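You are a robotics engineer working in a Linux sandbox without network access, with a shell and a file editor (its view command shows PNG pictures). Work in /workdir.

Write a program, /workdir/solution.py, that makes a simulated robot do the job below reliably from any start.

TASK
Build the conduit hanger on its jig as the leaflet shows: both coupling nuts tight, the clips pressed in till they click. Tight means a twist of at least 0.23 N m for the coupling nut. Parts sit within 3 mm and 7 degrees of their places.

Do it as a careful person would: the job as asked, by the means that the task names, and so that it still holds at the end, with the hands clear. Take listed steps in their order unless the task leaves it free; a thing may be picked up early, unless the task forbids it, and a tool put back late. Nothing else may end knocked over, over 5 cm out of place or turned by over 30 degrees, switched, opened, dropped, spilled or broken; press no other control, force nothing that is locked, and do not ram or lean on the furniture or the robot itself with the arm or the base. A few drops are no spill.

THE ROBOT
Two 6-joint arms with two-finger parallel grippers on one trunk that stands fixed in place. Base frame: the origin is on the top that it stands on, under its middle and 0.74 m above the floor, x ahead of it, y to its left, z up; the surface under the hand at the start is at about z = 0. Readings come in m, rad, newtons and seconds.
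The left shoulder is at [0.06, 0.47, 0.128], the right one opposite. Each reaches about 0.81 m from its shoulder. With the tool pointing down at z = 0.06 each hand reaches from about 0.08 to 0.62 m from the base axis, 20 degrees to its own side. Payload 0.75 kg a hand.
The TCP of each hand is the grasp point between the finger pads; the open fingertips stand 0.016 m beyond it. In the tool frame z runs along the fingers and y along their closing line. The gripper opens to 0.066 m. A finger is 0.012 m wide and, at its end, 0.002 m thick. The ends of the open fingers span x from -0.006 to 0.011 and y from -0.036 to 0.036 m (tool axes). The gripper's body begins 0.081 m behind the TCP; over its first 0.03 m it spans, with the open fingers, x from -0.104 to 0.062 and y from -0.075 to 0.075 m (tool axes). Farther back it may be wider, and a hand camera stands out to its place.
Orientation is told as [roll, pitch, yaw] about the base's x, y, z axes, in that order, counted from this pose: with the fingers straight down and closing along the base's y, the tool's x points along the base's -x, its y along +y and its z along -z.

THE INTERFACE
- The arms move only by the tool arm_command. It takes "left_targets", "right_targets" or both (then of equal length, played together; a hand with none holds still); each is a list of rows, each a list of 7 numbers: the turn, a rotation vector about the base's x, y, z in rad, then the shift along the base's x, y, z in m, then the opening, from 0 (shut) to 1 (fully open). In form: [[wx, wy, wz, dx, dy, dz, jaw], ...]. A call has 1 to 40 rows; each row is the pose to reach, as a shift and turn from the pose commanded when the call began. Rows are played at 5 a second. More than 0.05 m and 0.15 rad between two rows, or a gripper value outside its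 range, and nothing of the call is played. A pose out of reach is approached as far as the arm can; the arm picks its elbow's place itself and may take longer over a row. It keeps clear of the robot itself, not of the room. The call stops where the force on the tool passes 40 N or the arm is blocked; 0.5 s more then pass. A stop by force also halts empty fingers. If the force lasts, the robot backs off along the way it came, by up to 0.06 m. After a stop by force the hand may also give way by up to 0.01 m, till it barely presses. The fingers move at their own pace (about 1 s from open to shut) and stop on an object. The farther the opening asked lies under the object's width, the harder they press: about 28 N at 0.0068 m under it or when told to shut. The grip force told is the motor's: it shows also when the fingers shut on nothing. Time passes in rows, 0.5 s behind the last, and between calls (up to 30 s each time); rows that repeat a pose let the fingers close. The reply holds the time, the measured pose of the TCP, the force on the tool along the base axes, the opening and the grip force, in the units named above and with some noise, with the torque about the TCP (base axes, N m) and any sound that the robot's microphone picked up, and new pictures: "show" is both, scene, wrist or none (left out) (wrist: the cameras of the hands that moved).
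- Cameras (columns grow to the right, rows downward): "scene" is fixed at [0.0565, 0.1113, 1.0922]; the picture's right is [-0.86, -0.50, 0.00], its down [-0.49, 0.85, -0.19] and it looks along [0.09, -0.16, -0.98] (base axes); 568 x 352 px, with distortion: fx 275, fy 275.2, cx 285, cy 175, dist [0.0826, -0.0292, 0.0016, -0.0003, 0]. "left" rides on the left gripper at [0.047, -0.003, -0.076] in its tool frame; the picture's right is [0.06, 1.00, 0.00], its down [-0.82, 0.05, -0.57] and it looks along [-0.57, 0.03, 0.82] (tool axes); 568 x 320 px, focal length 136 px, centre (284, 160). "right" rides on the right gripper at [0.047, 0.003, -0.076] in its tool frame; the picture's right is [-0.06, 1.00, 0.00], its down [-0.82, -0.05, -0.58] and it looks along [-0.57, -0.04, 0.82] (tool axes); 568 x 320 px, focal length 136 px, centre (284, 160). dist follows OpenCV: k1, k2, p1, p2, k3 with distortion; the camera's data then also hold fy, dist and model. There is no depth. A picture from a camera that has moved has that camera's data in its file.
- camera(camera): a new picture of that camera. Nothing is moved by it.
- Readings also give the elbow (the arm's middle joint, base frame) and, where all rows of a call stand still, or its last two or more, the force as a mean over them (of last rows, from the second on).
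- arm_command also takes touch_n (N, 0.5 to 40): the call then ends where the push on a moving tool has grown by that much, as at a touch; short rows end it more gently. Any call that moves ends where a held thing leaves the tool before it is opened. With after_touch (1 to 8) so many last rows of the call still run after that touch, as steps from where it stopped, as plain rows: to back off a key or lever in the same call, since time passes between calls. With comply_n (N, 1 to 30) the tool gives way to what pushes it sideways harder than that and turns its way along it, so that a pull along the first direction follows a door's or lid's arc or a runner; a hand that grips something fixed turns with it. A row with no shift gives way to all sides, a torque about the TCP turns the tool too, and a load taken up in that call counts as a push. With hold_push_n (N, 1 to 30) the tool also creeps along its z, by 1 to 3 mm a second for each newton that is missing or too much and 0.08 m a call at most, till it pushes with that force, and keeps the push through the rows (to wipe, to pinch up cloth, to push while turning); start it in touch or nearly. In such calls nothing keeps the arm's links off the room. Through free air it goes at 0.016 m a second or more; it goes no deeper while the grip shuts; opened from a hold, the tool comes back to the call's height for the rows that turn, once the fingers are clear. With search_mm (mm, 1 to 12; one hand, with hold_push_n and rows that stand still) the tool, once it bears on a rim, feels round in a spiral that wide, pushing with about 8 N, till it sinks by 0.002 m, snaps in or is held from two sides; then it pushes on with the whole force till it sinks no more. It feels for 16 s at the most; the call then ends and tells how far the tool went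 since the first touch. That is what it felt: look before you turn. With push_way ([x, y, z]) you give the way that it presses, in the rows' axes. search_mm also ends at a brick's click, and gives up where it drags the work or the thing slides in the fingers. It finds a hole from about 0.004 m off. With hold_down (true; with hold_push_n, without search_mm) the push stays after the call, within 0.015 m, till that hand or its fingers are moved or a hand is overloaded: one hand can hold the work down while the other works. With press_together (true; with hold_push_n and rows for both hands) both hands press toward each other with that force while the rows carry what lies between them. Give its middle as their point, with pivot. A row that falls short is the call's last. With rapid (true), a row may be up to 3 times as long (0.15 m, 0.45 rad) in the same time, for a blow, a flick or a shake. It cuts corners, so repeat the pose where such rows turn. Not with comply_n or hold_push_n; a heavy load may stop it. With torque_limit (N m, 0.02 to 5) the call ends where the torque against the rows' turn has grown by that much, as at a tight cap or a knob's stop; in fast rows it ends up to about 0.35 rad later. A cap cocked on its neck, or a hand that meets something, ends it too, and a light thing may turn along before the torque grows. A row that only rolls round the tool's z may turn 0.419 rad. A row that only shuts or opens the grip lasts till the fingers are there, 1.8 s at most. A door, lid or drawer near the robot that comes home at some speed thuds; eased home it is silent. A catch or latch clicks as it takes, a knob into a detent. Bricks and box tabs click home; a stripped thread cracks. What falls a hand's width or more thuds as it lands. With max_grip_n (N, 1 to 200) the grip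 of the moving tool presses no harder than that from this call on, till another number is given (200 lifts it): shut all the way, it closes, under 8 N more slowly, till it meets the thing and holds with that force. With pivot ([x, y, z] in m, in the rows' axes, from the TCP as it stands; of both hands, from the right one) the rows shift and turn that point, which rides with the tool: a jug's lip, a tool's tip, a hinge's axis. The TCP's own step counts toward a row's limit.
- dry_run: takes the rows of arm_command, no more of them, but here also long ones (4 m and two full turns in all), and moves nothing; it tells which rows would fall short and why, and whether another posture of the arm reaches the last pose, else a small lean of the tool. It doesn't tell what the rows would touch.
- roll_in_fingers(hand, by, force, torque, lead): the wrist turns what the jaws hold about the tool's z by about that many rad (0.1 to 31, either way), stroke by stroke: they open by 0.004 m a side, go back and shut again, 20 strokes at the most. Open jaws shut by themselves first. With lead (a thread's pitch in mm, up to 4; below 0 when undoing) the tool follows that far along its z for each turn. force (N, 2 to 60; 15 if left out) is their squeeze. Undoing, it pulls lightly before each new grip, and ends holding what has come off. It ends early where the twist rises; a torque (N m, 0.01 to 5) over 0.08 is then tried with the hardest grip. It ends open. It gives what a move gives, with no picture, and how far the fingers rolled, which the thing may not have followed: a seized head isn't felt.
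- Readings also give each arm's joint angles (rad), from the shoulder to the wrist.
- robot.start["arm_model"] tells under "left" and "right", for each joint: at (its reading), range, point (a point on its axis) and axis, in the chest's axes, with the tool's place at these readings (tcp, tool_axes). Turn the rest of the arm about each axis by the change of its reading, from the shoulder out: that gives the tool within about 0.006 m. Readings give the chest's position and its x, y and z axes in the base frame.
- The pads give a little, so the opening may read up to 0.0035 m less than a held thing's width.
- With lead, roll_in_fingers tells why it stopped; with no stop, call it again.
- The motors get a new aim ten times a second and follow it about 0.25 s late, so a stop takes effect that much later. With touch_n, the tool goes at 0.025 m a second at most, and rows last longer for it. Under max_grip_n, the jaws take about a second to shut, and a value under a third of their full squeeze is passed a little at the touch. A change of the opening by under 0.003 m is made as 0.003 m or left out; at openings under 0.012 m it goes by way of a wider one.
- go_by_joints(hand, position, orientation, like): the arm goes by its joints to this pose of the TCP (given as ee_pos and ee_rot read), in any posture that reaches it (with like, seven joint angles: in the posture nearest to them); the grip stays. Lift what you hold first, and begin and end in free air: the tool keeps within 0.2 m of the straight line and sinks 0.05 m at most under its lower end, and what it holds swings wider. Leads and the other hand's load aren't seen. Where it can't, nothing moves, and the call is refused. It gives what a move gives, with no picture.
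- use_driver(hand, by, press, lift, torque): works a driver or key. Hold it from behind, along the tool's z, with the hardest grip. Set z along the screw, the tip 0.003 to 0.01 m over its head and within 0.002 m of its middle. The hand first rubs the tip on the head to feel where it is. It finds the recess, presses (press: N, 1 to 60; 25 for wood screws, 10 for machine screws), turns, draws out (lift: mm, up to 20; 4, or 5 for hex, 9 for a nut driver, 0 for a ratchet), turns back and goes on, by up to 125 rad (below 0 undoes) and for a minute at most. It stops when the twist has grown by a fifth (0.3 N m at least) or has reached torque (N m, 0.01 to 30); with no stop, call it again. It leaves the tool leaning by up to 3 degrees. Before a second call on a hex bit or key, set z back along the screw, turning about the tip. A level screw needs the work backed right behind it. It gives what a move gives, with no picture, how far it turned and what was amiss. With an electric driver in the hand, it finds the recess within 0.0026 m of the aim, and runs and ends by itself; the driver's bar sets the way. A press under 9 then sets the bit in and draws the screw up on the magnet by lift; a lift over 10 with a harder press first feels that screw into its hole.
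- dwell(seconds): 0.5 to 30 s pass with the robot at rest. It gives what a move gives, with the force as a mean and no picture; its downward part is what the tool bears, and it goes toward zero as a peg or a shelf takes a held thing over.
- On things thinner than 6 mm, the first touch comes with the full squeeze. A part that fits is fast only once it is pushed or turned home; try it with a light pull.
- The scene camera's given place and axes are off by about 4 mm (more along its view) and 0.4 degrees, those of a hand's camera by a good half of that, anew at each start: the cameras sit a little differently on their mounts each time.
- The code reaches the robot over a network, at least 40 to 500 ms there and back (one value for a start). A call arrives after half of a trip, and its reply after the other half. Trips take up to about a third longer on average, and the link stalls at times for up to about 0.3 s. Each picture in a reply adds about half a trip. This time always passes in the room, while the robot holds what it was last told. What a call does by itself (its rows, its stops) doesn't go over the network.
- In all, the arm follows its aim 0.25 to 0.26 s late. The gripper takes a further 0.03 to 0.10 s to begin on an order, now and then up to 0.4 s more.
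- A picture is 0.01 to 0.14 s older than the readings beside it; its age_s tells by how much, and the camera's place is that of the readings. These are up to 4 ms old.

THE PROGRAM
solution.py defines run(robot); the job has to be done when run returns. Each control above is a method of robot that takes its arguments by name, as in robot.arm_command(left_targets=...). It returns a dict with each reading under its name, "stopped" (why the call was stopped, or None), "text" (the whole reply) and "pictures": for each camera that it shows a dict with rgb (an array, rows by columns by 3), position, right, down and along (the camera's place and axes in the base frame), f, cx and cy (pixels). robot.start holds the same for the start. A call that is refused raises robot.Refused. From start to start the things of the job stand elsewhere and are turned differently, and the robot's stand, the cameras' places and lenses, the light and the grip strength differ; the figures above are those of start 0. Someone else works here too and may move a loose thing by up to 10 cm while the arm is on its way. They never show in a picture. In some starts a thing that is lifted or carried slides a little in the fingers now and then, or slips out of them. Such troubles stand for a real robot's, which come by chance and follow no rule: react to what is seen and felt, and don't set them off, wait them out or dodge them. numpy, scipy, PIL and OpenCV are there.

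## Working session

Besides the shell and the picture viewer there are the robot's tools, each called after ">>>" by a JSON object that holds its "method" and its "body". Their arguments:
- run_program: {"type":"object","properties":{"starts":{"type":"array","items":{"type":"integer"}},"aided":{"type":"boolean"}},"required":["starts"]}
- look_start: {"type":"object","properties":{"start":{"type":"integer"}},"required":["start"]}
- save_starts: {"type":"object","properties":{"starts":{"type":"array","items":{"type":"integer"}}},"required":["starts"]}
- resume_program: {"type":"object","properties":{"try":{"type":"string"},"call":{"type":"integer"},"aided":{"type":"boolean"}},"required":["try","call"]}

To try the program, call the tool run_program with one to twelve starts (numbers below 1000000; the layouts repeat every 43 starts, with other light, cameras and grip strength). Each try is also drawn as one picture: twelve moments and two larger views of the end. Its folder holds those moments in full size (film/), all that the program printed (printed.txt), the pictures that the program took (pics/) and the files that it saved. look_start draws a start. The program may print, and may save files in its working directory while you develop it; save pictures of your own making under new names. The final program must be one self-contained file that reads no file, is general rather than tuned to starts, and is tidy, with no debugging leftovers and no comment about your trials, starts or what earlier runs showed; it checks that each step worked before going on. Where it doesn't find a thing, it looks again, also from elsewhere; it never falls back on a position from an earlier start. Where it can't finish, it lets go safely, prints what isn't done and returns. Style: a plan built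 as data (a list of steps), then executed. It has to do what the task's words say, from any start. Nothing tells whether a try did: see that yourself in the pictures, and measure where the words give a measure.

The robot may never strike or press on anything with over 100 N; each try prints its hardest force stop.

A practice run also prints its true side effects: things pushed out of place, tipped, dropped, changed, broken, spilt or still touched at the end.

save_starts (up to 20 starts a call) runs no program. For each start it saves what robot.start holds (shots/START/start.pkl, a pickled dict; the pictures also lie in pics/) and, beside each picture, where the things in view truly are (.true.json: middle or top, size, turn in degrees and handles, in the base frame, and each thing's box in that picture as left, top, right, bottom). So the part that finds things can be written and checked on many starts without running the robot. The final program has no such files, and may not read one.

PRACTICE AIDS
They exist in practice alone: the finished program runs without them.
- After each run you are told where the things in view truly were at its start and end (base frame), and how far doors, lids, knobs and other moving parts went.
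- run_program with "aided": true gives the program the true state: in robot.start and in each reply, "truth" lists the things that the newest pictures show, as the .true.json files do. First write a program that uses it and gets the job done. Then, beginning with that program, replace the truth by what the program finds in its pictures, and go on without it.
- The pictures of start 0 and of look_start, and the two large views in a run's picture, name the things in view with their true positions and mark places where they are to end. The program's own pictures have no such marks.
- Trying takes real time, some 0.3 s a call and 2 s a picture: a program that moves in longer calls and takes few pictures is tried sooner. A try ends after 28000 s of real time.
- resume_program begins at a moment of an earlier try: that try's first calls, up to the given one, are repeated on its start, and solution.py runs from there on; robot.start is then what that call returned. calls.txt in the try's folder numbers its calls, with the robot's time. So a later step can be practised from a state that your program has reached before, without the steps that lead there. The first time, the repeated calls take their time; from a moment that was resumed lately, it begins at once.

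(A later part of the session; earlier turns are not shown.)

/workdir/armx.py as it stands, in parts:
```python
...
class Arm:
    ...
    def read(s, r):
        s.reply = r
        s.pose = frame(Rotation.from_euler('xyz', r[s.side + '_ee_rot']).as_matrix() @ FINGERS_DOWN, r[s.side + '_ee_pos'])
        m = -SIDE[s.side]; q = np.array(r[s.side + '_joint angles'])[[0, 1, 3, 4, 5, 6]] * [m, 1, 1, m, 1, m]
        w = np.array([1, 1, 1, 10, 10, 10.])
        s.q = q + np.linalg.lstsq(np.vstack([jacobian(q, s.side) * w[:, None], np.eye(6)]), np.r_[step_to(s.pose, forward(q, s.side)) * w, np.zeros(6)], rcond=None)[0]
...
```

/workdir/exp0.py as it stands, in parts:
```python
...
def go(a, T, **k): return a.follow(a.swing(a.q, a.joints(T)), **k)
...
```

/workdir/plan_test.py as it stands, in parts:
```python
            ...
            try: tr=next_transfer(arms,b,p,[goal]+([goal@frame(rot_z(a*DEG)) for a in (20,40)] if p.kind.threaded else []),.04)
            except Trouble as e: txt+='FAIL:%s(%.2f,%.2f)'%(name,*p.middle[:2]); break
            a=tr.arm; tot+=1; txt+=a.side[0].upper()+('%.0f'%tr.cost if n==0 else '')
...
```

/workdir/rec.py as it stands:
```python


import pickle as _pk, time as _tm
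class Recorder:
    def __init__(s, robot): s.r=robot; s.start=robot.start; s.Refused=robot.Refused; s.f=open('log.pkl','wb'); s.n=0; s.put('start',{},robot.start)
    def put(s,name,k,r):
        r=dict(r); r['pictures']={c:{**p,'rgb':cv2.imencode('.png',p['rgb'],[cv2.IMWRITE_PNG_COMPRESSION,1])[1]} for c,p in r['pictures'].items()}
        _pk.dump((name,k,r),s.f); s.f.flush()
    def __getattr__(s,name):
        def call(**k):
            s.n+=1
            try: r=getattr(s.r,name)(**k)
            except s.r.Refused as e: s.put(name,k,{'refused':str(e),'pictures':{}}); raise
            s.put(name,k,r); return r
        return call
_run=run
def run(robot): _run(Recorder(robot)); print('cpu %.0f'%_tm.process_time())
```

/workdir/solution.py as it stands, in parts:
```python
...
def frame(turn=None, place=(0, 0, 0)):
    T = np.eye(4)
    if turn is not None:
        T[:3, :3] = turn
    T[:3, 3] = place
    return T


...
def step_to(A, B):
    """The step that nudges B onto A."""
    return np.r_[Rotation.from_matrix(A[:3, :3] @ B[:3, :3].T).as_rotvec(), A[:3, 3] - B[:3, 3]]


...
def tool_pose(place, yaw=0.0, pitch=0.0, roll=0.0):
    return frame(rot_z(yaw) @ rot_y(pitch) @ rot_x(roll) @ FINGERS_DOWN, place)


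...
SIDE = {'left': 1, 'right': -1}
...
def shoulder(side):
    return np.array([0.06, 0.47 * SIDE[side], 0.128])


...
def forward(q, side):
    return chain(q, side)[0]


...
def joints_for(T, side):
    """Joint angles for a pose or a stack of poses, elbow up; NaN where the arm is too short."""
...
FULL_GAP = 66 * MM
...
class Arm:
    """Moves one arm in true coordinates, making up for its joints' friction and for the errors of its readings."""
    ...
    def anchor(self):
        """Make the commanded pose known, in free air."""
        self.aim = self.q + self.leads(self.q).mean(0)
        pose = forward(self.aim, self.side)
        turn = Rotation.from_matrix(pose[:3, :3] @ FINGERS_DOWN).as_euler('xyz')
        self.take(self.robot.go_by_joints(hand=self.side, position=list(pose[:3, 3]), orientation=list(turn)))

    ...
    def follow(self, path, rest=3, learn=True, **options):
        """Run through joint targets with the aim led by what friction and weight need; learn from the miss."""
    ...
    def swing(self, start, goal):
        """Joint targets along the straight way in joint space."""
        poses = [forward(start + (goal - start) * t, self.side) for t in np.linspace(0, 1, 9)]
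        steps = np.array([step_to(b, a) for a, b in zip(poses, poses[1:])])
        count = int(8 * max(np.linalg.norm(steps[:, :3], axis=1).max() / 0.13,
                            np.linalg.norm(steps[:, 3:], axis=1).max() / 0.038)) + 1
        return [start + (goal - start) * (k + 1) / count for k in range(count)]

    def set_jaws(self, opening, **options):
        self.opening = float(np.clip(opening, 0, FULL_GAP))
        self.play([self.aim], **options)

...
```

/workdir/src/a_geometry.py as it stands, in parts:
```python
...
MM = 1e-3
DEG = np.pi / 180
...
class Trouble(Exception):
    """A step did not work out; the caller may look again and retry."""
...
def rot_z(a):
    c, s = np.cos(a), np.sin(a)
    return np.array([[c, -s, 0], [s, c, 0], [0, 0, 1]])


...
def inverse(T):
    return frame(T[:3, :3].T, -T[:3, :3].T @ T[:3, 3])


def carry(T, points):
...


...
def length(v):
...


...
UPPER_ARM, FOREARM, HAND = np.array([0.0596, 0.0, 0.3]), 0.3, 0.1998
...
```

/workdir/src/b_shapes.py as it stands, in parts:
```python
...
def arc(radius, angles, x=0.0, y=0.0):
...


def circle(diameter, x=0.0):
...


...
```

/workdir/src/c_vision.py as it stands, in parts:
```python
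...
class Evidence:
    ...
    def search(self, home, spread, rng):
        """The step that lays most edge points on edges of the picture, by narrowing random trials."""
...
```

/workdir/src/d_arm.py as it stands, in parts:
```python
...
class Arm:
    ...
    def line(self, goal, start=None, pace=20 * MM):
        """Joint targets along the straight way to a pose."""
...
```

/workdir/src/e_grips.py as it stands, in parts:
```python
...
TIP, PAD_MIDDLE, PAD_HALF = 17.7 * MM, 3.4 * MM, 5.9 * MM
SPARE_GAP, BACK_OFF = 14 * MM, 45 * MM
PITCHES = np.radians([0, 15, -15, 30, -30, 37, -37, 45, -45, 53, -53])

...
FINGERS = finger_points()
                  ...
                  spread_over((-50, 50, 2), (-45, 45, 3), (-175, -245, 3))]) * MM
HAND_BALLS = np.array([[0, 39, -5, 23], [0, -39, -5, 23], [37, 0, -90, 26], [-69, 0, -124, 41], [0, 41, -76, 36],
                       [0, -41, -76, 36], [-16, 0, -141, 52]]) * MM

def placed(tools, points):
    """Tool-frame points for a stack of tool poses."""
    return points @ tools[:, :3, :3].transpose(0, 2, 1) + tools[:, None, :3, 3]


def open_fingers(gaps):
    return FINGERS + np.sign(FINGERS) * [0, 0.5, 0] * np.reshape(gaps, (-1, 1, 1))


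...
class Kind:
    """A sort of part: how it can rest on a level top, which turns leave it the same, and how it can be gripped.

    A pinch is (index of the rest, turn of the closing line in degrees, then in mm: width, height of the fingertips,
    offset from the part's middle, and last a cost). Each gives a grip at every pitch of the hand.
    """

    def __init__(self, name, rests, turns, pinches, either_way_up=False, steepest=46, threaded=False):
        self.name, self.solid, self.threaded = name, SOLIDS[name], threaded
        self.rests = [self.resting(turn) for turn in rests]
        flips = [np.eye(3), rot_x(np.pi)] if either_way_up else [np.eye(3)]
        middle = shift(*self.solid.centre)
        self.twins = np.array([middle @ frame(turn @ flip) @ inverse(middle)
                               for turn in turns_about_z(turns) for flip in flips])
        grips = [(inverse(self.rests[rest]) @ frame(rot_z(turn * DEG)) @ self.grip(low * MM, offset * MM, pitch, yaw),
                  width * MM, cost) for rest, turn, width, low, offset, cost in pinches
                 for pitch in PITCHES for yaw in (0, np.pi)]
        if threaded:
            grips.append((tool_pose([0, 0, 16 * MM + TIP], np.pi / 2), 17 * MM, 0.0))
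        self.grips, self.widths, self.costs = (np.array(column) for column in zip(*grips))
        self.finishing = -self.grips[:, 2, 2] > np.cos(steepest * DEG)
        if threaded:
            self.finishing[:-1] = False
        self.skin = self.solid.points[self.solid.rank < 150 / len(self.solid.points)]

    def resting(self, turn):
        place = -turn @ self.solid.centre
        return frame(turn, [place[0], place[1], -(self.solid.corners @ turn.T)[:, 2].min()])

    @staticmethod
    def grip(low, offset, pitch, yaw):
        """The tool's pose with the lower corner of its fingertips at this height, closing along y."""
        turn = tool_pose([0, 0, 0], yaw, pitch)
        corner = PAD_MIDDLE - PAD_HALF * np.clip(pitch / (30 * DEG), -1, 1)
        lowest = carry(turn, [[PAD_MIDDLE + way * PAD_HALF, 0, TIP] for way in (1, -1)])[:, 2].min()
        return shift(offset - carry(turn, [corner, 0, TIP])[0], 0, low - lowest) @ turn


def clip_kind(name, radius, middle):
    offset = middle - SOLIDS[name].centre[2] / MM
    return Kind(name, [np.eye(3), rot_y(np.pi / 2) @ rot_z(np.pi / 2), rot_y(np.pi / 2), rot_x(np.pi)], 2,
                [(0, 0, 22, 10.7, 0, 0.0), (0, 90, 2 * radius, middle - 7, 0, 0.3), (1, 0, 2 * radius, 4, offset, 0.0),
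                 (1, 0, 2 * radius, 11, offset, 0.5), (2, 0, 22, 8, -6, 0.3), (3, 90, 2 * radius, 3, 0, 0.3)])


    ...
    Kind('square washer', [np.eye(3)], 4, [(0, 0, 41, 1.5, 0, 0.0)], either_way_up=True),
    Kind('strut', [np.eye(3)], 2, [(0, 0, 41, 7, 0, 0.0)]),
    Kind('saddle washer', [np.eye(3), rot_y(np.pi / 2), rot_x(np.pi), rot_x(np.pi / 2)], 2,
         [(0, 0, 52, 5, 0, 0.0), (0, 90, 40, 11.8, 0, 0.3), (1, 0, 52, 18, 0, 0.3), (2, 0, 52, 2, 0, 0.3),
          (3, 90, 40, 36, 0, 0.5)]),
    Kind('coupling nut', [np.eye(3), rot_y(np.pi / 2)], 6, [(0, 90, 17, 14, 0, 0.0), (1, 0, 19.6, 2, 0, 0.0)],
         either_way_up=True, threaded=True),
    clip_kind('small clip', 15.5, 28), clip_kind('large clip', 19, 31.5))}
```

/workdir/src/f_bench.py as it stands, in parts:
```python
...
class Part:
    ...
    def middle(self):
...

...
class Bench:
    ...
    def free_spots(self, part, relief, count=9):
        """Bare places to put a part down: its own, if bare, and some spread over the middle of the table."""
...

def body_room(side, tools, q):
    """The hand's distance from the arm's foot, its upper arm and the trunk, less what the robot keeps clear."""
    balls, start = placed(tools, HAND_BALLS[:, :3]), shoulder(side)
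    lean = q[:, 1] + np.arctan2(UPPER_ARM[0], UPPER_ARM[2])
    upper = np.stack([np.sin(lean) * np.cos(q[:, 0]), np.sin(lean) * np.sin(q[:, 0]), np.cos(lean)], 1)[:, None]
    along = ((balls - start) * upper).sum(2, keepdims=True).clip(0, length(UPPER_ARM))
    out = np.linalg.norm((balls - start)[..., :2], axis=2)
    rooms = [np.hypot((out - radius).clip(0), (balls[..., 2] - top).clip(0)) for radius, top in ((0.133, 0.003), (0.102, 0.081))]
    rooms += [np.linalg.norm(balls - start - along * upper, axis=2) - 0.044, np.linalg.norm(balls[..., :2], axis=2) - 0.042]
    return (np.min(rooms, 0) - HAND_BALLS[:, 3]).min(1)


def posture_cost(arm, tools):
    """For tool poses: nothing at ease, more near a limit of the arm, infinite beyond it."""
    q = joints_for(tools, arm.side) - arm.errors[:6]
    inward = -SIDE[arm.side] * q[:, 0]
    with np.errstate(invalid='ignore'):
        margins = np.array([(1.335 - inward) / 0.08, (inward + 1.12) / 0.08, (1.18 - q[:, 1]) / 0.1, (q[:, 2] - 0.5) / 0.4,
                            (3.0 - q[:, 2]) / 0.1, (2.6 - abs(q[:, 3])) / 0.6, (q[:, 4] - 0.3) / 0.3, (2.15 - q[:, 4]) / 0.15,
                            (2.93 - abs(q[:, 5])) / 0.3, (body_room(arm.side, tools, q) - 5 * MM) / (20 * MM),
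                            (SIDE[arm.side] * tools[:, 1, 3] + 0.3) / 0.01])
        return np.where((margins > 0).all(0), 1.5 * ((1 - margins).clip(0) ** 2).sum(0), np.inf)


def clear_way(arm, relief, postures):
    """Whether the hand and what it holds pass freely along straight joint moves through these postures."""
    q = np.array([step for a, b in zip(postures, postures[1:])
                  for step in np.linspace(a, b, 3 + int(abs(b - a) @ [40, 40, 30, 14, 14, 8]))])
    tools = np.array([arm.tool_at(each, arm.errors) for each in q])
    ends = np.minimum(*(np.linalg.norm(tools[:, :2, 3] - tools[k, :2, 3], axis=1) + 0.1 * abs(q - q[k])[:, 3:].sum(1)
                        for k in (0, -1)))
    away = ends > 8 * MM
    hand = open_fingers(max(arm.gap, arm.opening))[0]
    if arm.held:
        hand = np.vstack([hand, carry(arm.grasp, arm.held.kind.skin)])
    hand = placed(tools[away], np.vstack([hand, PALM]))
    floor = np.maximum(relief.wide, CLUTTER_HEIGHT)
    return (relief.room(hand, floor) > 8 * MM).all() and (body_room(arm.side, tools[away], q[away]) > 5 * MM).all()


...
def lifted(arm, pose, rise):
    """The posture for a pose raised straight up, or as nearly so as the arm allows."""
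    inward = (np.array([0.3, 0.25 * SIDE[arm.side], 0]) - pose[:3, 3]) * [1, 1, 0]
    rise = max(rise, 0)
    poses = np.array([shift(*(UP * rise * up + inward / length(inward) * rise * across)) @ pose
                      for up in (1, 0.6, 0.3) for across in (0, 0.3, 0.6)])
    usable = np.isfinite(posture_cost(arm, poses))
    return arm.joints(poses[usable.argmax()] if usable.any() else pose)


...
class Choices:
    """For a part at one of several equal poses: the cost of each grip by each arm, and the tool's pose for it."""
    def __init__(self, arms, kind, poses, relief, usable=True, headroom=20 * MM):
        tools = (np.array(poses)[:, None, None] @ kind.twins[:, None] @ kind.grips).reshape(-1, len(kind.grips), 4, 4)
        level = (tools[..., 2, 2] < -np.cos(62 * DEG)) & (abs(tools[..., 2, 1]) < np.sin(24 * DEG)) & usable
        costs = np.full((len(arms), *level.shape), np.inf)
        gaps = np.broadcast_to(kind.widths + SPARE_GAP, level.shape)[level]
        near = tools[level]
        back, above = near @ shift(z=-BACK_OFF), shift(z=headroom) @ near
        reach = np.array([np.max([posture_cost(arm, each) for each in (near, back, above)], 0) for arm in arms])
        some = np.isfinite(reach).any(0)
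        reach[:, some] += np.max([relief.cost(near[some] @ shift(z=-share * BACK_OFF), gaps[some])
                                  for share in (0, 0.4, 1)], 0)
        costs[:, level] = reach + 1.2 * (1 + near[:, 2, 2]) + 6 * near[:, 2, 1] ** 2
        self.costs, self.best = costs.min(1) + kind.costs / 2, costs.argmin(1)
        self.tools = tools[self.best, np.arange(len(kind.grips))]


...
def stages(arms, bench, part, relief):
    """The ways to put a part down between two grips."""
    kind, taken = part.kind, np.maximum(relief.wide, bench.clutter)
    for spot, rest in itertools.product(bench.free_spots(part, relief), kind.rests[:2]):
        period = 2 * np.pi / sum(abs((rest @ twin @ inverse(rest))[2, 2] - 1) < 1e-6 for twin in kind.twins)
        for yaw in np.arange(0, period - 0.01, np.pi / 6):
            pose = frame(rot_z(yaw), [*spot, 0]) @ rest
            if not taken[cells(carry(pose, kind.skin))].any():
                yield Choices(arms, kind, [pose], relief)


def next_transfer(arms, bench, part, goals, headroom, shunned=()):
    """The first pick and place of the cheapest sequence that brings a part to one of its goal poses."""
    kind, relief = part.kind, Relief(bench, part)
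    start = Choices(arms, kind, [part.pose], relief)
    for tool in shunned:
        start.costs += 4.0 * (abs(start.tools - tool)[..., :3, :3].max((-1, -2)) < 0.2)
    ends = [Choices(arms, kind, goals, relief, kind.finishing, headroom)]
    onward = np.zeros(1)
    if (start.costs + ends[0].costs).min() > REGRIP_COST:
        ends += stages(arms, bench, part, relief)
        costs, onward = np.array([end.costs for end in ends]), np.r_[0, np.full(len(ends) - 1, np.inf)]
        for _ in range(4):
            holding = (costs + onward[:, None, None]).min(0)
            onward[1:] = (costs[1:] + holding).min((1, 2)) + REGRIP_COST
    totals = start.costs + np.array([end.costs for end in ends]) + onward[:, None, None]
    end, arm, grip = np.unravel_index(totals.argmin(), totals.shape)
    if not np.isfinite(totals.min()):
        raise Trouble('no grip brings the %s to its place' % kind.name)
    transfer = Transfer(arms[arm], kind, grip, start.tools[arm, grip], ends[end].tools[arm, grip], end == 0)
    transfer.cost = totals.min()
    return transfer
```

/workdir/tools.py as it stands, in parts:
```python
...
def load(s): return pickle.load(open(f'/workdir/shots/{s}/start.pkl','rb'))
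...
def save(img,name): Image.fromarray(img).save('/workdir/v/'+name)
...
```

```bash
cd /workdir && cat > exp.py <<'E'
import os, pickle
def boundary(robot, a, jaw, n_rays, out):
    rng = np.random.default_rng(int(jaw * 1e3) + len(out)); s = SIDE[a.side]; n0 = len(out)
    a.set_jaws(jaw); home = forward(a.aim, a.side)
    while len(out) < n0 + n_rays:
        T = tool_pose([0, 0, 0], rng.uniform(-np.pi, np.pi), rng.uniform(-1.15, .85))
        z = rng.choice([.018, .03, .045]); b = -rng.uniform(.2, 2.1) * s; c = shoulder(a.side) * [1, 1, 0]
        Ts = [frame(T[:3, :3], c + [r * np.cos(b), r * np.sin(b), z]) for r in np.linspace(.215, .11, 36)]
        qs = joints_for(np.array(Ts), a.side); good = (-qs[:, 0] * s < 1.33) & (-qs[:, 0] * s > -1.13) & (abs(qs[:, 5]) < 2.95) & (qs[:, 4] > .3) & (qs[:, 4] < 2.15) & (abs(qs[:, 3]) < 2.5)
        n = 36 if good.all() else good.argmin()
        if n < 20 or body_room(a.side, np.array(Ts[:1]), qs[:1])[0] < .005: continue
        lead = [forward(a.aim + (qs[0] - a.aim) * t, a.side) for t in (.25, .5, .75, .9)]
        try: r = robot.r.dry_run(**{a.side + '_targets': [[*step_to(P, home), jaw / FULL_GAP] for P in lead + Ts[:n]]})
        except robot.Refused as e: continue
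        out.append((a.side, Ts[:n], jaw, r['text']))
def run(robot):
    np.set_printoptions(precision=3, suppress=True, linewidth=200)
    arms = [Arm(robot, s) for s in SIDE]; out = []
    for x in arms: x.anchor(); go(x, tool_pose([0.36, 0.40 * SIDE[x.side], 0.12]))
    for a in arms:
        for jaw in (.066, .035, 0.): boundary(robot, a, jaw, 200, out)
    pickle.dump(out, open('boundary.pkl', 'wb'))
    a = arms[0]; go(a, tool_pose([0.15, 0.2, 0.15]))
    for q0 in (-1.3, -1.4, -1.6):
        q = a.q.copy(); q[0] = q0; a.follow(a.swing(a.q, q)); print(a.q, a.reply['stopped'], a.reply['text'][:300])
    try: T = tool_pose([0.04, 0.25, 0.15]); r = robot.go_by_joints(hand='left', position=list(T[:3, 3]), orientation=[0, 0, 0]); print(r['left_joint angles'])
    except robot.Refused as e: print(e)
E
cat src/*.py exp0.py exp.py rec.py > solution.py
```

```text
(no output)
```

>>> {"method": "run_program", "body": {"starts": [0]}}

```text
start 0: the program ran to its end; ended at 429 s after 1215 calls; force stops 0; side effects: none; picture: runs/016_start0/film.png
truly, at the start (base frame, m): slotted strut middle [0.131, 0.088, 0.011], turned -98.0 degrees; hex bolt middle [0.309, 0.42, 0.024], turned 68.0 degrees; square washer middle [0.391, 0.319, 0.017], turned -112.0 degrees; saddle washer middle [0.262, 0.332, 0.008], turned 40.0 degrees; hex bolt middle [0.211, 0.431, 0.024], turned 157.0 degrees; square washer middle [0.364, 0.252, 0.017], turned -112.0 degrees; saddle washer middle [0.396, 0.126, 0.008], turned -161.0 degrees; coupling nut middle [0.269, -0.42, 0.009], turned -135.0 degrees; coupling nut middle [0.407, 0.057, 0.009], turned -84.0 degrees; small conduit clip middle [0.186, -0.386, 0.011], turned -65.0 degrees; large conduit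 clip middle [0.424, -0.301, 0.014], turned 132.0 degrees; large conduit clip middle [0.484, -0.204, 0.016], turned 31.0 degrees; small conduit clip middle [0.283, -0.204, 0.011], turned -102.0 degrees; washer holder middle [0.378, 0.286, 0.007], turned -112.0 degrees; clip holder middle [0.35, -0.25, 0.008], turned -90.0 degrees; conduit hanger leaflet middle [0.606, 0.087, 0.133], turned -93.0 degrees
truly, at the end (base frame, m): slotted strut middle [0.131, 0.088, 0.011], turned -98.0 degrees; hex bolt middle [0.309, 0.42, 0.024], turned 68.0 degrees; square washer middle [0.391, 0.319, 0.017], turned -112.0 degrees; saddle washer middle [0.262, 0.332, 0.008], turned 40.0 degrees; hex bolt middle [0.211, 0.431, 0.024], turned 157.0 degrees; square washer middle [0.364, 0.252, 0.017], turned -112.0 degrees; saddle washer middle [0.396, 0.126, 0.008], turned -161.0 degrees; coupling nut middle [0.269, -0.42, 0.009], turned -135.0 degrees; coupling nut middle [0.407, 0.057, 0.009], turned -84.0 degrees; small conduit clip middle [0.186, -0.386, 0.011], turned -65.0 degrees; large conduit clip middle [0.424, -0.301, 0.014], turned 132.0 degrees; large conduit clip middle [0.484, -0.204, 0.016], turned 31.0 degrees; small conduit clip middle [0.283, -0.204, 0.011], turned -102.0 degrees; clip holder middle [0.35, -0.25, 0.008], turned -90.0 degrees; spanner middle [0.459, -0.273, 0.005], turned -94.0 degrees; washer holder middle [0.378, 0.286, 0.007], turned -112.0 degrees
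[-1.297 -0.212  2.06   0.002  1.281 -1.25 ] None time_s: 426.1
left_ee_pos: [0.1377, 0.1944, 0.152]
left_ee_rot: [-0.012, -0.007, -0.047]
left_wrist_force: [0.2, -1.3, -0.6]
left_mean force: [0.8, -1.89, -0.17]
left_wrist_torque: [0.01, 0.0, 0.02]
left_finger_gap: 0.0
left_gripper_force: 22.4
left_joint angles: [1.297, -0.213, 0.0, 2.059, -0.002, 
[-1.334 -0.213  2.059  0.001  1.282 -1.247] None time_s: 427.2
left_ee_pos: [0.1273, 0.1918, 0.1523]
left_ee_rot: [-0.012, -0.005, -0.087]
left_wrist_force: [0.3, -2.1, -0.4]
left_wrist_torque: [0.02, -0.03, 0.0]
left_finger_gap: 0.0
left_gripper_force: 22.1
left_joint angles: [1.335, -0.213, 0.0, 2.059, -0.002, 1.281, 1.246]
left_elbow: [0.059, 0
[-1.335 -0.213  2.06   0.002  1.281 -1.246] None time_s: 428.2
left_ee_pos: [0.1271, 0.1918, 0.1523]
left_ee_rot: [-0.012, -0.007, -0.089]
left_wrist_force: [1.1, -2.4, 0.0]
left_wrist_torque: [0.05, -0.03, -0.01]
left_finger_gap: 0.0
left_gripper_force: 22.1
left_joint angles: [1.335, -0.213, 0.0, 2.059, -0.002, 1.281, 1.246]
left_elbow: [0.059, 
it found no way there; nothing moved
cpu 23
```

```bash
cd /workdir && cat > t16.py <<'E'
from dev import *
import re
D=pickle.load(open('runs/016_start0/boundary.pkl','rb'))
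E=[];G=[]
for side,Ts,jaw,text in D:
    m=re.search(r'\(row (\d+): (.{12})',text); k=int(m[1])-5 if m else len(Ts)
    if k<=0: continue
    if side=='right': M=np.diag([1,-1,1,1.]); Ts=[M@T@M for T in Ts]
    G+=[(T,jaw,side) for T in Ts[:k][::-1][:9:3]]
    if m and 'the arm' in m[2]: E.append((Ts[k],jaw,side))
def prep(L):
    T=np.array([l[0] for l in L]); return T,joints_for(T,'left'),np.array([l[1] for l in L]),np.array([l[2]=='left' for l in L])
G,E=prep(G),prep(E); pickle.dump((G,E),open('bd2.pkl','wb'))
r=body_room('left',E[0],E[1])*1e3; d=np.linalg.norm(E[0][:,:2,3]-[.06,.47],axis=1)*1e3
for left in (True,False):
  for jaw in (.066,.035,0):
    k=(E[2]==jaw)&(E[3]==left); print(left,jaw,k.sum(),np.percentile(r[k],[0,10,50,90,100]),np.percentile(d[k],[0,10,50,90]))
im=np.full((420,1260,3),255,np.uint8)
for j,jaw in enumerate((.066,.035,0)):
    f=lambda p:(int(420*j+90-(p[1]-.47)*1500),int(320-(p[0]-.06)*1500))
    cv2.polylines(im,[np.array([f(np.array([.06,.47])+v) for v in arc(.106,(np.arange(8)+.5)*np.pi/4)])],True,(0,0,0))
    for T in E[0][E[2]==jaw]:
        p=T[:3,3]; c=(255,0,0) if p[2]<.02 else (0,160,0) if p[2]<.04 else (0,0,255)
        a,b=carry(T,[[0,w*(jaw/2+.002),.0177] for w in(1,-1)]); n=min((a,b),key=lambda v:length(v[:2]-[.06,.47]))
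        cv2.line(im,f(n),f(n-T[:3,2]*.05),(200,200,200)); cv2.circle(im,f(n),2,c,-1)
save(im,'a.png')
E
python t16.py
```

```text
True 0.066 176 [-13.64  -4.62   2.96  10.84  16.78] [113.  137.  170.  195.5]
True 0.035 167 [-21.17 -13.72  -4.23   4.93  14.2 ] [110. 128. 155. 191.]
True 0 173 [-23.86 -23.   -10.97   4.75  14.38] [113.  125.  143.  199.4]
False 0.066 177 [-15.5   -4.64   2.22   9.96  16.74] [116. 137. 170. 191.]
False 0.035 178 [-23.   -14.67  -3.21   6.9   17.14] [116.  133.1 155.  191. ]
False 0 177 [-23.03 -23.    -6.33   5.34  14.16] [110. 125. 140. 191.]
```

View /workdir/v/a.png

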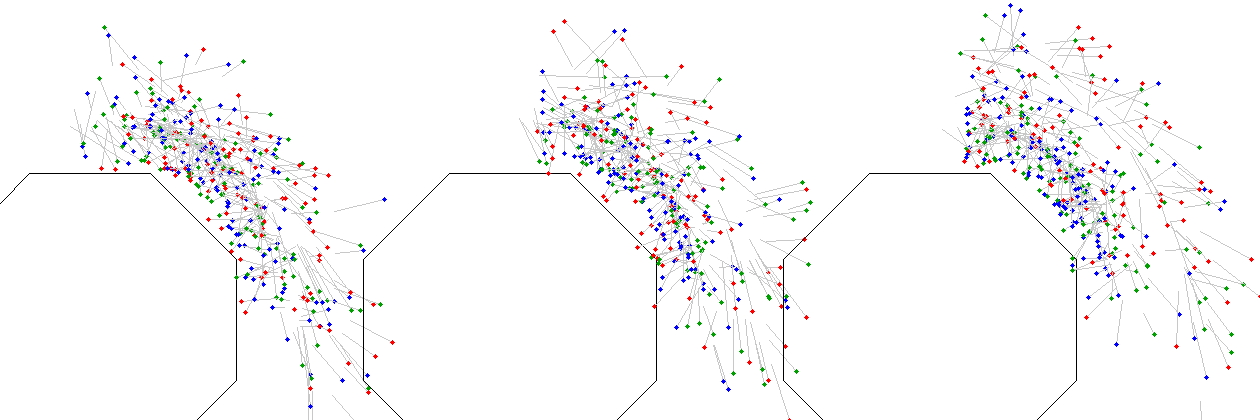

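```bash
cd /workdir && cat > t13.py <<'E'
from dev import *
G1,E1=pickle.load(open('bd.pkl','rb')); G2,E2=pickle.load(open('bd2.pkl','rb')); sh=shoulder('left')
cat=lambda A,B,k=1:(np.r_[A[0],B[0]][::k],np.r_[A[1],B[1]][::k],np.r_[np.full(len(A[0]),.066),B[2]][::k])
G,E=cat(G1,G2,3),cat(E1,E2)
B0=np.array([[3,2,14,3],[3,16,-50,18],[45,0,-95,22],[-80,0,-120,25],[0,55,-95,22],[0,0,-160,40],[-40,25,-110,20]])*MM
def clear(x,D,all=False):
    T,q,jaw=D; b=x[:28].reshape(7,4); b=np.vstack([b,b[[0,1,4,6]]*[1,-1,1,1]]); bb=np.repeat(b[None,:,:3],len(T),0); bb[:,[0,1,7,8],1]+=np.array([1,1,-1,-1])*jaw[:,None]/2
    B=np.einsum('nij,nkj->nki',T[:,:3,:3],bb)+T[:,None,:3,3]; r=x[28:]; R=B-sh*[1,1,0]
    lean=q[:,1]+r[7]; u=np.stack([np.sin(lean)*np.cos(q[:,0]),np.sin(lean)*np.sin(q[:,0]),np.cos(lean)],1)[:,None]; al=((B-sh)*u).sum(2,keepdims=True).clip(0,.3)
    ax,ay=R[...,0].clip(0),abs(R[...,1]); octa=np.maximum(np.maximum(ax,ay),(ax+ay)*.7071)
    cone=np.maximum(octa-r[0],(octa-r[0])*np.cos(r[2])+(B[...,2]-r[1])*np.sin(r[2]))
    col=np.hypot((np.hypot(R[...,0],R[...,1])-r[3]).clip(-1),(B[...,2]-r[4]).clip(0))*np.sign(np.maximum(np.hypot(R[...,0],R[...,1])-r[3],B[...,2]-r[4]))
    d=np.stack([cone,col,np.linalg.norm(B-sh-al*u,axis=2)-r[5],np.hypot(B[...,0],B[...,1])-r[6]],2)-b[:,3,None]
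    return d if all else d.reshape(len(d),-1).min(1)
best=None
for init in ([.105,.03,.7,.06,.15,.04,.045,.1],[.105,.02,.4,.07,.13,.05,.05,0]):
    x0=np.r_[B0.ravel(),init]
    w=np.ones(36)*.3; w[[9,13,21]]=10; w[:4]=3; w[28:]=.01; w[[30,35]]=.001
    f=lambda x:np.r_[clear(x,E)+.0015,np.minimum(clear(x,G),0),(x-x0)*w]
    r=least_squares(f,x0,loss='soft_l1',f_scale=.003,max_nfev=40,x_scale=np.where(w==.001,10,1.)); print(r.cost)
    if best is None or r.cost<best.cost: best=r
x=best.x
print((x[:28].reshape(7,4)*1e3).round().tolist(),x[28:]*1e3)
print('edge',np.percentile(clear(x,E)*1e3,[0,1,5,25,50,75,95,99,100])); print('good',np.percentile(clear(x,G)*1e3,[0,1,5]))
d=clear(x,E,True); print(np.bincount(d.reshape(len(d),-1).argmin(1),minlength=44).reshape(11,4).T)
E
python t13.py
```

```text
0.015783759777445557
0.015181574023477544
[[1.0, 4.0, -24.0, 3.0], [2.0, 20.0, -90.0, 5.0], [35.0, 0.0, -90.0, 2.0], [-76.0, -0.0, -122.0, 10.0], [3.0, 70.0, -83.0, -11.0], [-4.0, -0.0, -161.0, 25.0], [-16.0, 3.0, -108.0, 24.0]] [ 127.27  104.34 1313.94   70.03  130.03   67.34   71.32  315.64]
edge [-21.69 -16.25 -10.81  -4.51  -1.04   2.89   8.96  13.49  18.32]
good [-18.44  -6.47  -1.69]
[[409 118 113  37  67   4  55 380 137  97  23]
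 [  3   0   0   2   0   0   0   3   0   0   0]
 [ 13   4   0  12   1   0   0  13   3   4   0]
 [ 10   0   0   2   0   0   0  20   0   0   0]]
```

```bash
cd /workdir && python - <<'E'
import re
s=open('src/e_grips.py').read()
a=s.index('HAND_BALLS'); b=s.index('def placed')
s=s[:a]+'''FINGER_BALLS = np.array([[1, 4, -24, 15], [1, -4, -24, 15], [2, 20, -90, 17], [2, -20, -90, 17]]) * MM
PALM_BALLS = np.array([[35, 0, -90, 14], [-76, 0, -122, 22], [3, 70, -83, 1], [3, -70, -83, 1], [-4, 0, -161, 37],
                       [-16, 0, -108, 36]]) * MM


'''+s[b:]
s=s.replace('''def open_fingers(gaps):
    return FINGERS + np.sign(FINGERS) * [0, 0.5, 0] * np.reshape(gaps, (-1, 1, 1))''','''def opened(points, gaps):
    """Points on the shut fingers, moved apart for each gap."""
    return points + np.sign(points) * [0, 0.5, 0] * np.reshape(gaps, (-1, 1, 1))''')
s=s.replace('45, -45, 53, -53])','45, -45, 53, -53, -60])')
s=s.replace('''    offset from the part's middle, and last a cost). Each gives a grip at every pitch of the hand.
''','''    offset from the part's middle, and last a cost). Each gives a grip at every pitch of the hand. Skewed pinches
    hold the part less surely; they only serve to fetch it out of a tight corner.
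''')
a=s.index("        grips = [(inverse(self.rests[rest])"); b=s.index("        self.skin")
s=s[:a]+'''        skewed = [(rest, turn, self.extent(rest, turn), low, 0, 3.0) for rest, low in fetching for turn in range(15, 180, 15)]
        grips = [(inverse(self.rests[pinch[0]]) @ frame(rot_z(pinch[1] * DEG)) @ self.grip(pinch[3] * MM, pinch[4] * MM, pitch, yaw),
                  pinch[2] * MM, pinch[5], pinch[0] if pinch in skewed else -1)
                 for pinch in pinches + skewed if pinch[2] < 59 for pitch in PITCHES for yaw in (0, np.pi)]
        if threaded:
            grips.append((tool_pose([0, 0, 16 * MM + TIP], np.pi / 2), 17 * MM, 0.0, -1))
        self.grips, self.widths, self.costs, self.only_rest = (np.array(column) for column in zip(*grips))
        self.finishing = (-self.grips[:, 2, 2] > np.cos(steepest * DEG)) & (self.only_rest < 0)
        if threaded:
            self.finishing[:-1] = False
'''+s[b:]
s=s.replace("pinches, either_way_up=False","pinches, fetching=(), either_way_up=False")
s=s.replace('''    @staticmethod
    def grip(''','''    def extent(self, rest, turn):
        return 2 * abs(carry(frame(rot_z(-turn * DEG)) @ self.rests[rest], self.solid.corners)[:, 1]).max() / MM

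    @staticmethod
    def grip(''')
s=s.replace("(3, 90, 2 * radius, 3, 0, 0.3)])","(3, 90, 2 * radius, 3, 0, 0.3)],\n                [(1, 6)])")
s=s.replace("(3, 90, 40, 36, 0, 0.5)]),","(3, 90, 40, 36, 0, 0.5)], [(0, 5)]),")
s=s.replace("(1, 0, 19.6, 2, 0, 0.0)],\n","(1, 0, 19.6, 2, 0, 0.0)], [(1, 2)],\n")
s=s.replace("[(0, 0, 41, 7, 0, 0.0)]","[(0, 0, 41, 7, 0, 0.0), (0, 0, 41, 7, 18, 2.0)]")
open('src/e_grips.py','w').write(s)
s=open('src/f_bench.py').read()
s=s.replace("open_fingers(gaps)","opened(FINGERS, gaps)").replace("open_fingers(max(arm.gap, arm.opening))[0]","opened(FINGERS, gap)[0]").replace("    away = ends > 8 * MM\n","    away, gap = ends > 8 * MM, max(arm.gap, arm.opening)\n")
a=s.index("def body_room"); b=s.index("def posture_cost")
s=s[:a]+'''def body_room(side, tools, q, gaps):
    """About how much nearer the robot lets the hand come to the arm's foot, its upper arm and the trunk."""
    balls = np.hstack([placed(tools, opened(FINGER_BALLS[:, :3], gaps)), placed(tools, PALM_BALLS[:, :3])])
    lean, near = q[:, 1] + 0.31, balls - shoulder(side)
    upper = np.stack([np.sin(lean) * np.cos(q[:, 0]), np.sin(lean) * np.sin(q[:, 0]), np.cos(lean)], 1)[:, None]
    along = (near * upper).sum(2, keepdims=True).clip(0, length(UPPER_ARM))
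    ahead, aside = near[..., 0].clip(0), abs(near[..., 1])
    out = np.max([ahead, aside, (ahead + aside) / np.sqrt(2)], 0) - 0.115
    rooms = [np.maximum(out, 0.25 * out + balls[..., 2] - 0.095), np.linalg.norm(near - along * upper, axis=2) - 0.055,
             np.linalg.norm(balls[..., :2], axis=2) - 0.059]
    return (np.min(rooms, 0) - np.r_[FINGER_BALLS[:, 3], PALM_BALLS[:, 3]]).min(1)


'''+s[b:]
s=s.replace("def posture_cost(arm, tools):","def posture_cost(arm, tools, gaps):").replace("(body_room(arm.side, tools, q) - 5 * MM) / (20 * MM)","(body_room(arm.side, tools, q, gaps) + 8 * MM) / (30 * MM)").replace("(1.335 - inward)","(1.325 - inward)")
s=s.replace("body_room(arm.side, tools[away], q[away]) > 5 * MM","body_room(arm.side, tools[away], q[away], gap) > 0").replace("posture_cost(arm, poses))","posture_cost(arm, poses, arm.opening))").replace("posture_cost(arm, each) for","posture_cost(arm, each, gaps) for")
s=s.replace('''    for spot, rest in itertools.product(bench.free_spots(part, relief), kind.rests[:2]):
''','''    for spot, (index, rest) in itertools.product(bench.free_spots(part, relief), enumerate(kind.rests[:2])):
''').replace("yield Choices(arms, kind, [pose], relief)","yield Choices(arms, kind, [pose], relief, np.isin(kind.only_rest, (-1, index)))")
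s=s.replace("start = Choices(arms, kind, [part.pose], relief)","start = Choices(arms, kind, [part.pose], relief, np.isin(kind.only_rest, (-1, kind.rest_of(part.pose))))")
s=s.replace("        raise Trouble('no grip brings the %s to its place' % kind.name)","        raise Trouble('no grip brings the %s to its place' % kind.name + '[%d %d %d]' % (np.isfinite(start.costs).sum(), len(ends), np.isfinite(ends[0].costs).sum()))")
open('src/f_bench.py','w').write(s)
s=open('src/e_grips.py').read()
s=s.replace('''    def extent(self''','''    def rest_of(self, pose):
        """The index of the rest that a pose is nearest to."""
        return np.argmax([(rest[2, :3] @ (pose @ self.twins)[:, 2, :3].T).max() for rest in self.rests])

    def extent(self''')
open('src/e_grips.py','w').write(s)
s=open('plan_test.py').read()
s=s.replace("txt+='FAIL:%s(%.2f,%.2f)'%(name,*p.middle[:2])","txt+='FAIL:%s(%.2f,%.2f)'%(name,*p.middle[:2])+str(e)[str(e).index('['):]")
open('plan_test.py','w').write(s)
E
(python plan_test.py '[5,6,7,11,12,15,16,17,18,19,20]' > o1.txt 2>&1 &) ; python plan_test.py '[21,22,23,24,28,32,33,36,38,40,42]' > o2.txt 2>&1; sleep 10; cat o1.txt o2.txt; python -c "
import pickle;J=pickle.load(open('jigs.pkl','rb'));print({s:tuple(round(float(v),3) for v in J[s]) for s in (5,15,18,20,33,36,12,38,22)})"
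```

```text
Still running in the background as job /tmp/bash_jobs.1000/e4a64340f16d (pid 3567).
```

```bash
cd /workdir && cat o1.txt o2.txt; free -m; top -bn1 | head -12
```

```text
5 L0 R0 L0 L3R R0 L0 R0 FAIL:coupling nut(0.04,-0.08)[0 81 1] R12RR R3 R3 R11RR R4R 60s
6 R0 R0 L0 L1 R0 L0 L1 R4L R7RR R4R R5R R11LR R4R 70s
7 L0 L0 L0 L0 L0 L0 L0 L5L R5R L2 L6L R8LL R4R 50s
11 R0 L0 L0 L0 L0 L0 L0 L11LL R4R R4L R6L R4R R4!wayR 94s
12 R0 R1 L0 L1 R0 L0 L1 R5L R7R R4L R4 R4R R5R 55s
15 L0 L0 L0 L0 R11R L0 L2 R7LL R5R R4L R4L R4L R7RR 75s
16 L0 L1 L0 L1 L0 L0 L1 R10LL R7RR R6L R8LR R4R R4R 97s
17 L0 L0 L0 L0 L0 L7L L0 R6L R7RR R5L L2 R4R R4R 55s
21 L1 L0 L0 L0 L0 L0 L0 R7LL R4R L4L R4L R7RL R7RL 74s
22 L0 L1 L0 L1 R0 L1 L1 R7LL R4R R5L R4R R7RR R4R 77s
23 L0 ? L0 L1 R0 L0 L2 R7LL ? R5L R6R R4R R7RR 62s
24 L0 L0 L0 L0 L0 L0 L5L L7LL R5R R4L R10L R4L R4R 76s
28 L0 L0 L0 L0 L0 L0 L0 L8LL R4R R4L R4L R5L R8RR 65s
32 L0 L0 L0 L0 L0 L0 L0 L7LL R7RR R4L L8L R4R R4R 77s
33 L0 L0 L0 L2 L0 L0 L1 FAIL:coupling nut(0.09,-0.04)[0 81 1] R5R R4L R13RL R8LL R10RR 114s
               total        used        free      shared  buff/cache   available
Mem:            3987         491        3456          13         258        3495
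Swap:              0           0           0
top - 21:23:20 up  2:53,  0 users,  load average: 2.00, 1.79, 1.10
Tasks: 77 total, 3 running, 74 sleep, 0 d-sleep, 0 stopped, 0 zombie
%Cpu(s):100.0 us,  0.0 sy,  0.0 ni,  0.0 id,  0.0 wa,  0.0 hi,  0.0 si,  0.0 st 
MiB Mem :   3987.2 total,   3456.0 free,    491.4 used,    259.3 buff/cache     
MiB Swap:      0.0 total,      0.0 free,      0.0 used.   3495.8 avail Mem 

  PID USER      PR  NI    VIRT    RES    SHR S  %CPU  %MEM     TIME+ COMMAND
 3571 agent     20   0  454788 133028  54156 R 100.0   3.3   9:39.58 python3.13
 3572 agent     20   0  453060 131256  54116 R  96.4   3.2   9:38.81 python3.13
 3593 agent     20   0    8484   5636   3376 R   4.8   0.1   0:00.01 top
    1 root      10 -10   62456  11484   9080 S   0.0   0.3   0:39.24 process_a+
    2 root      20   0       0      0      0 S   0.0   0.0   0:00.01 kthreadd
```

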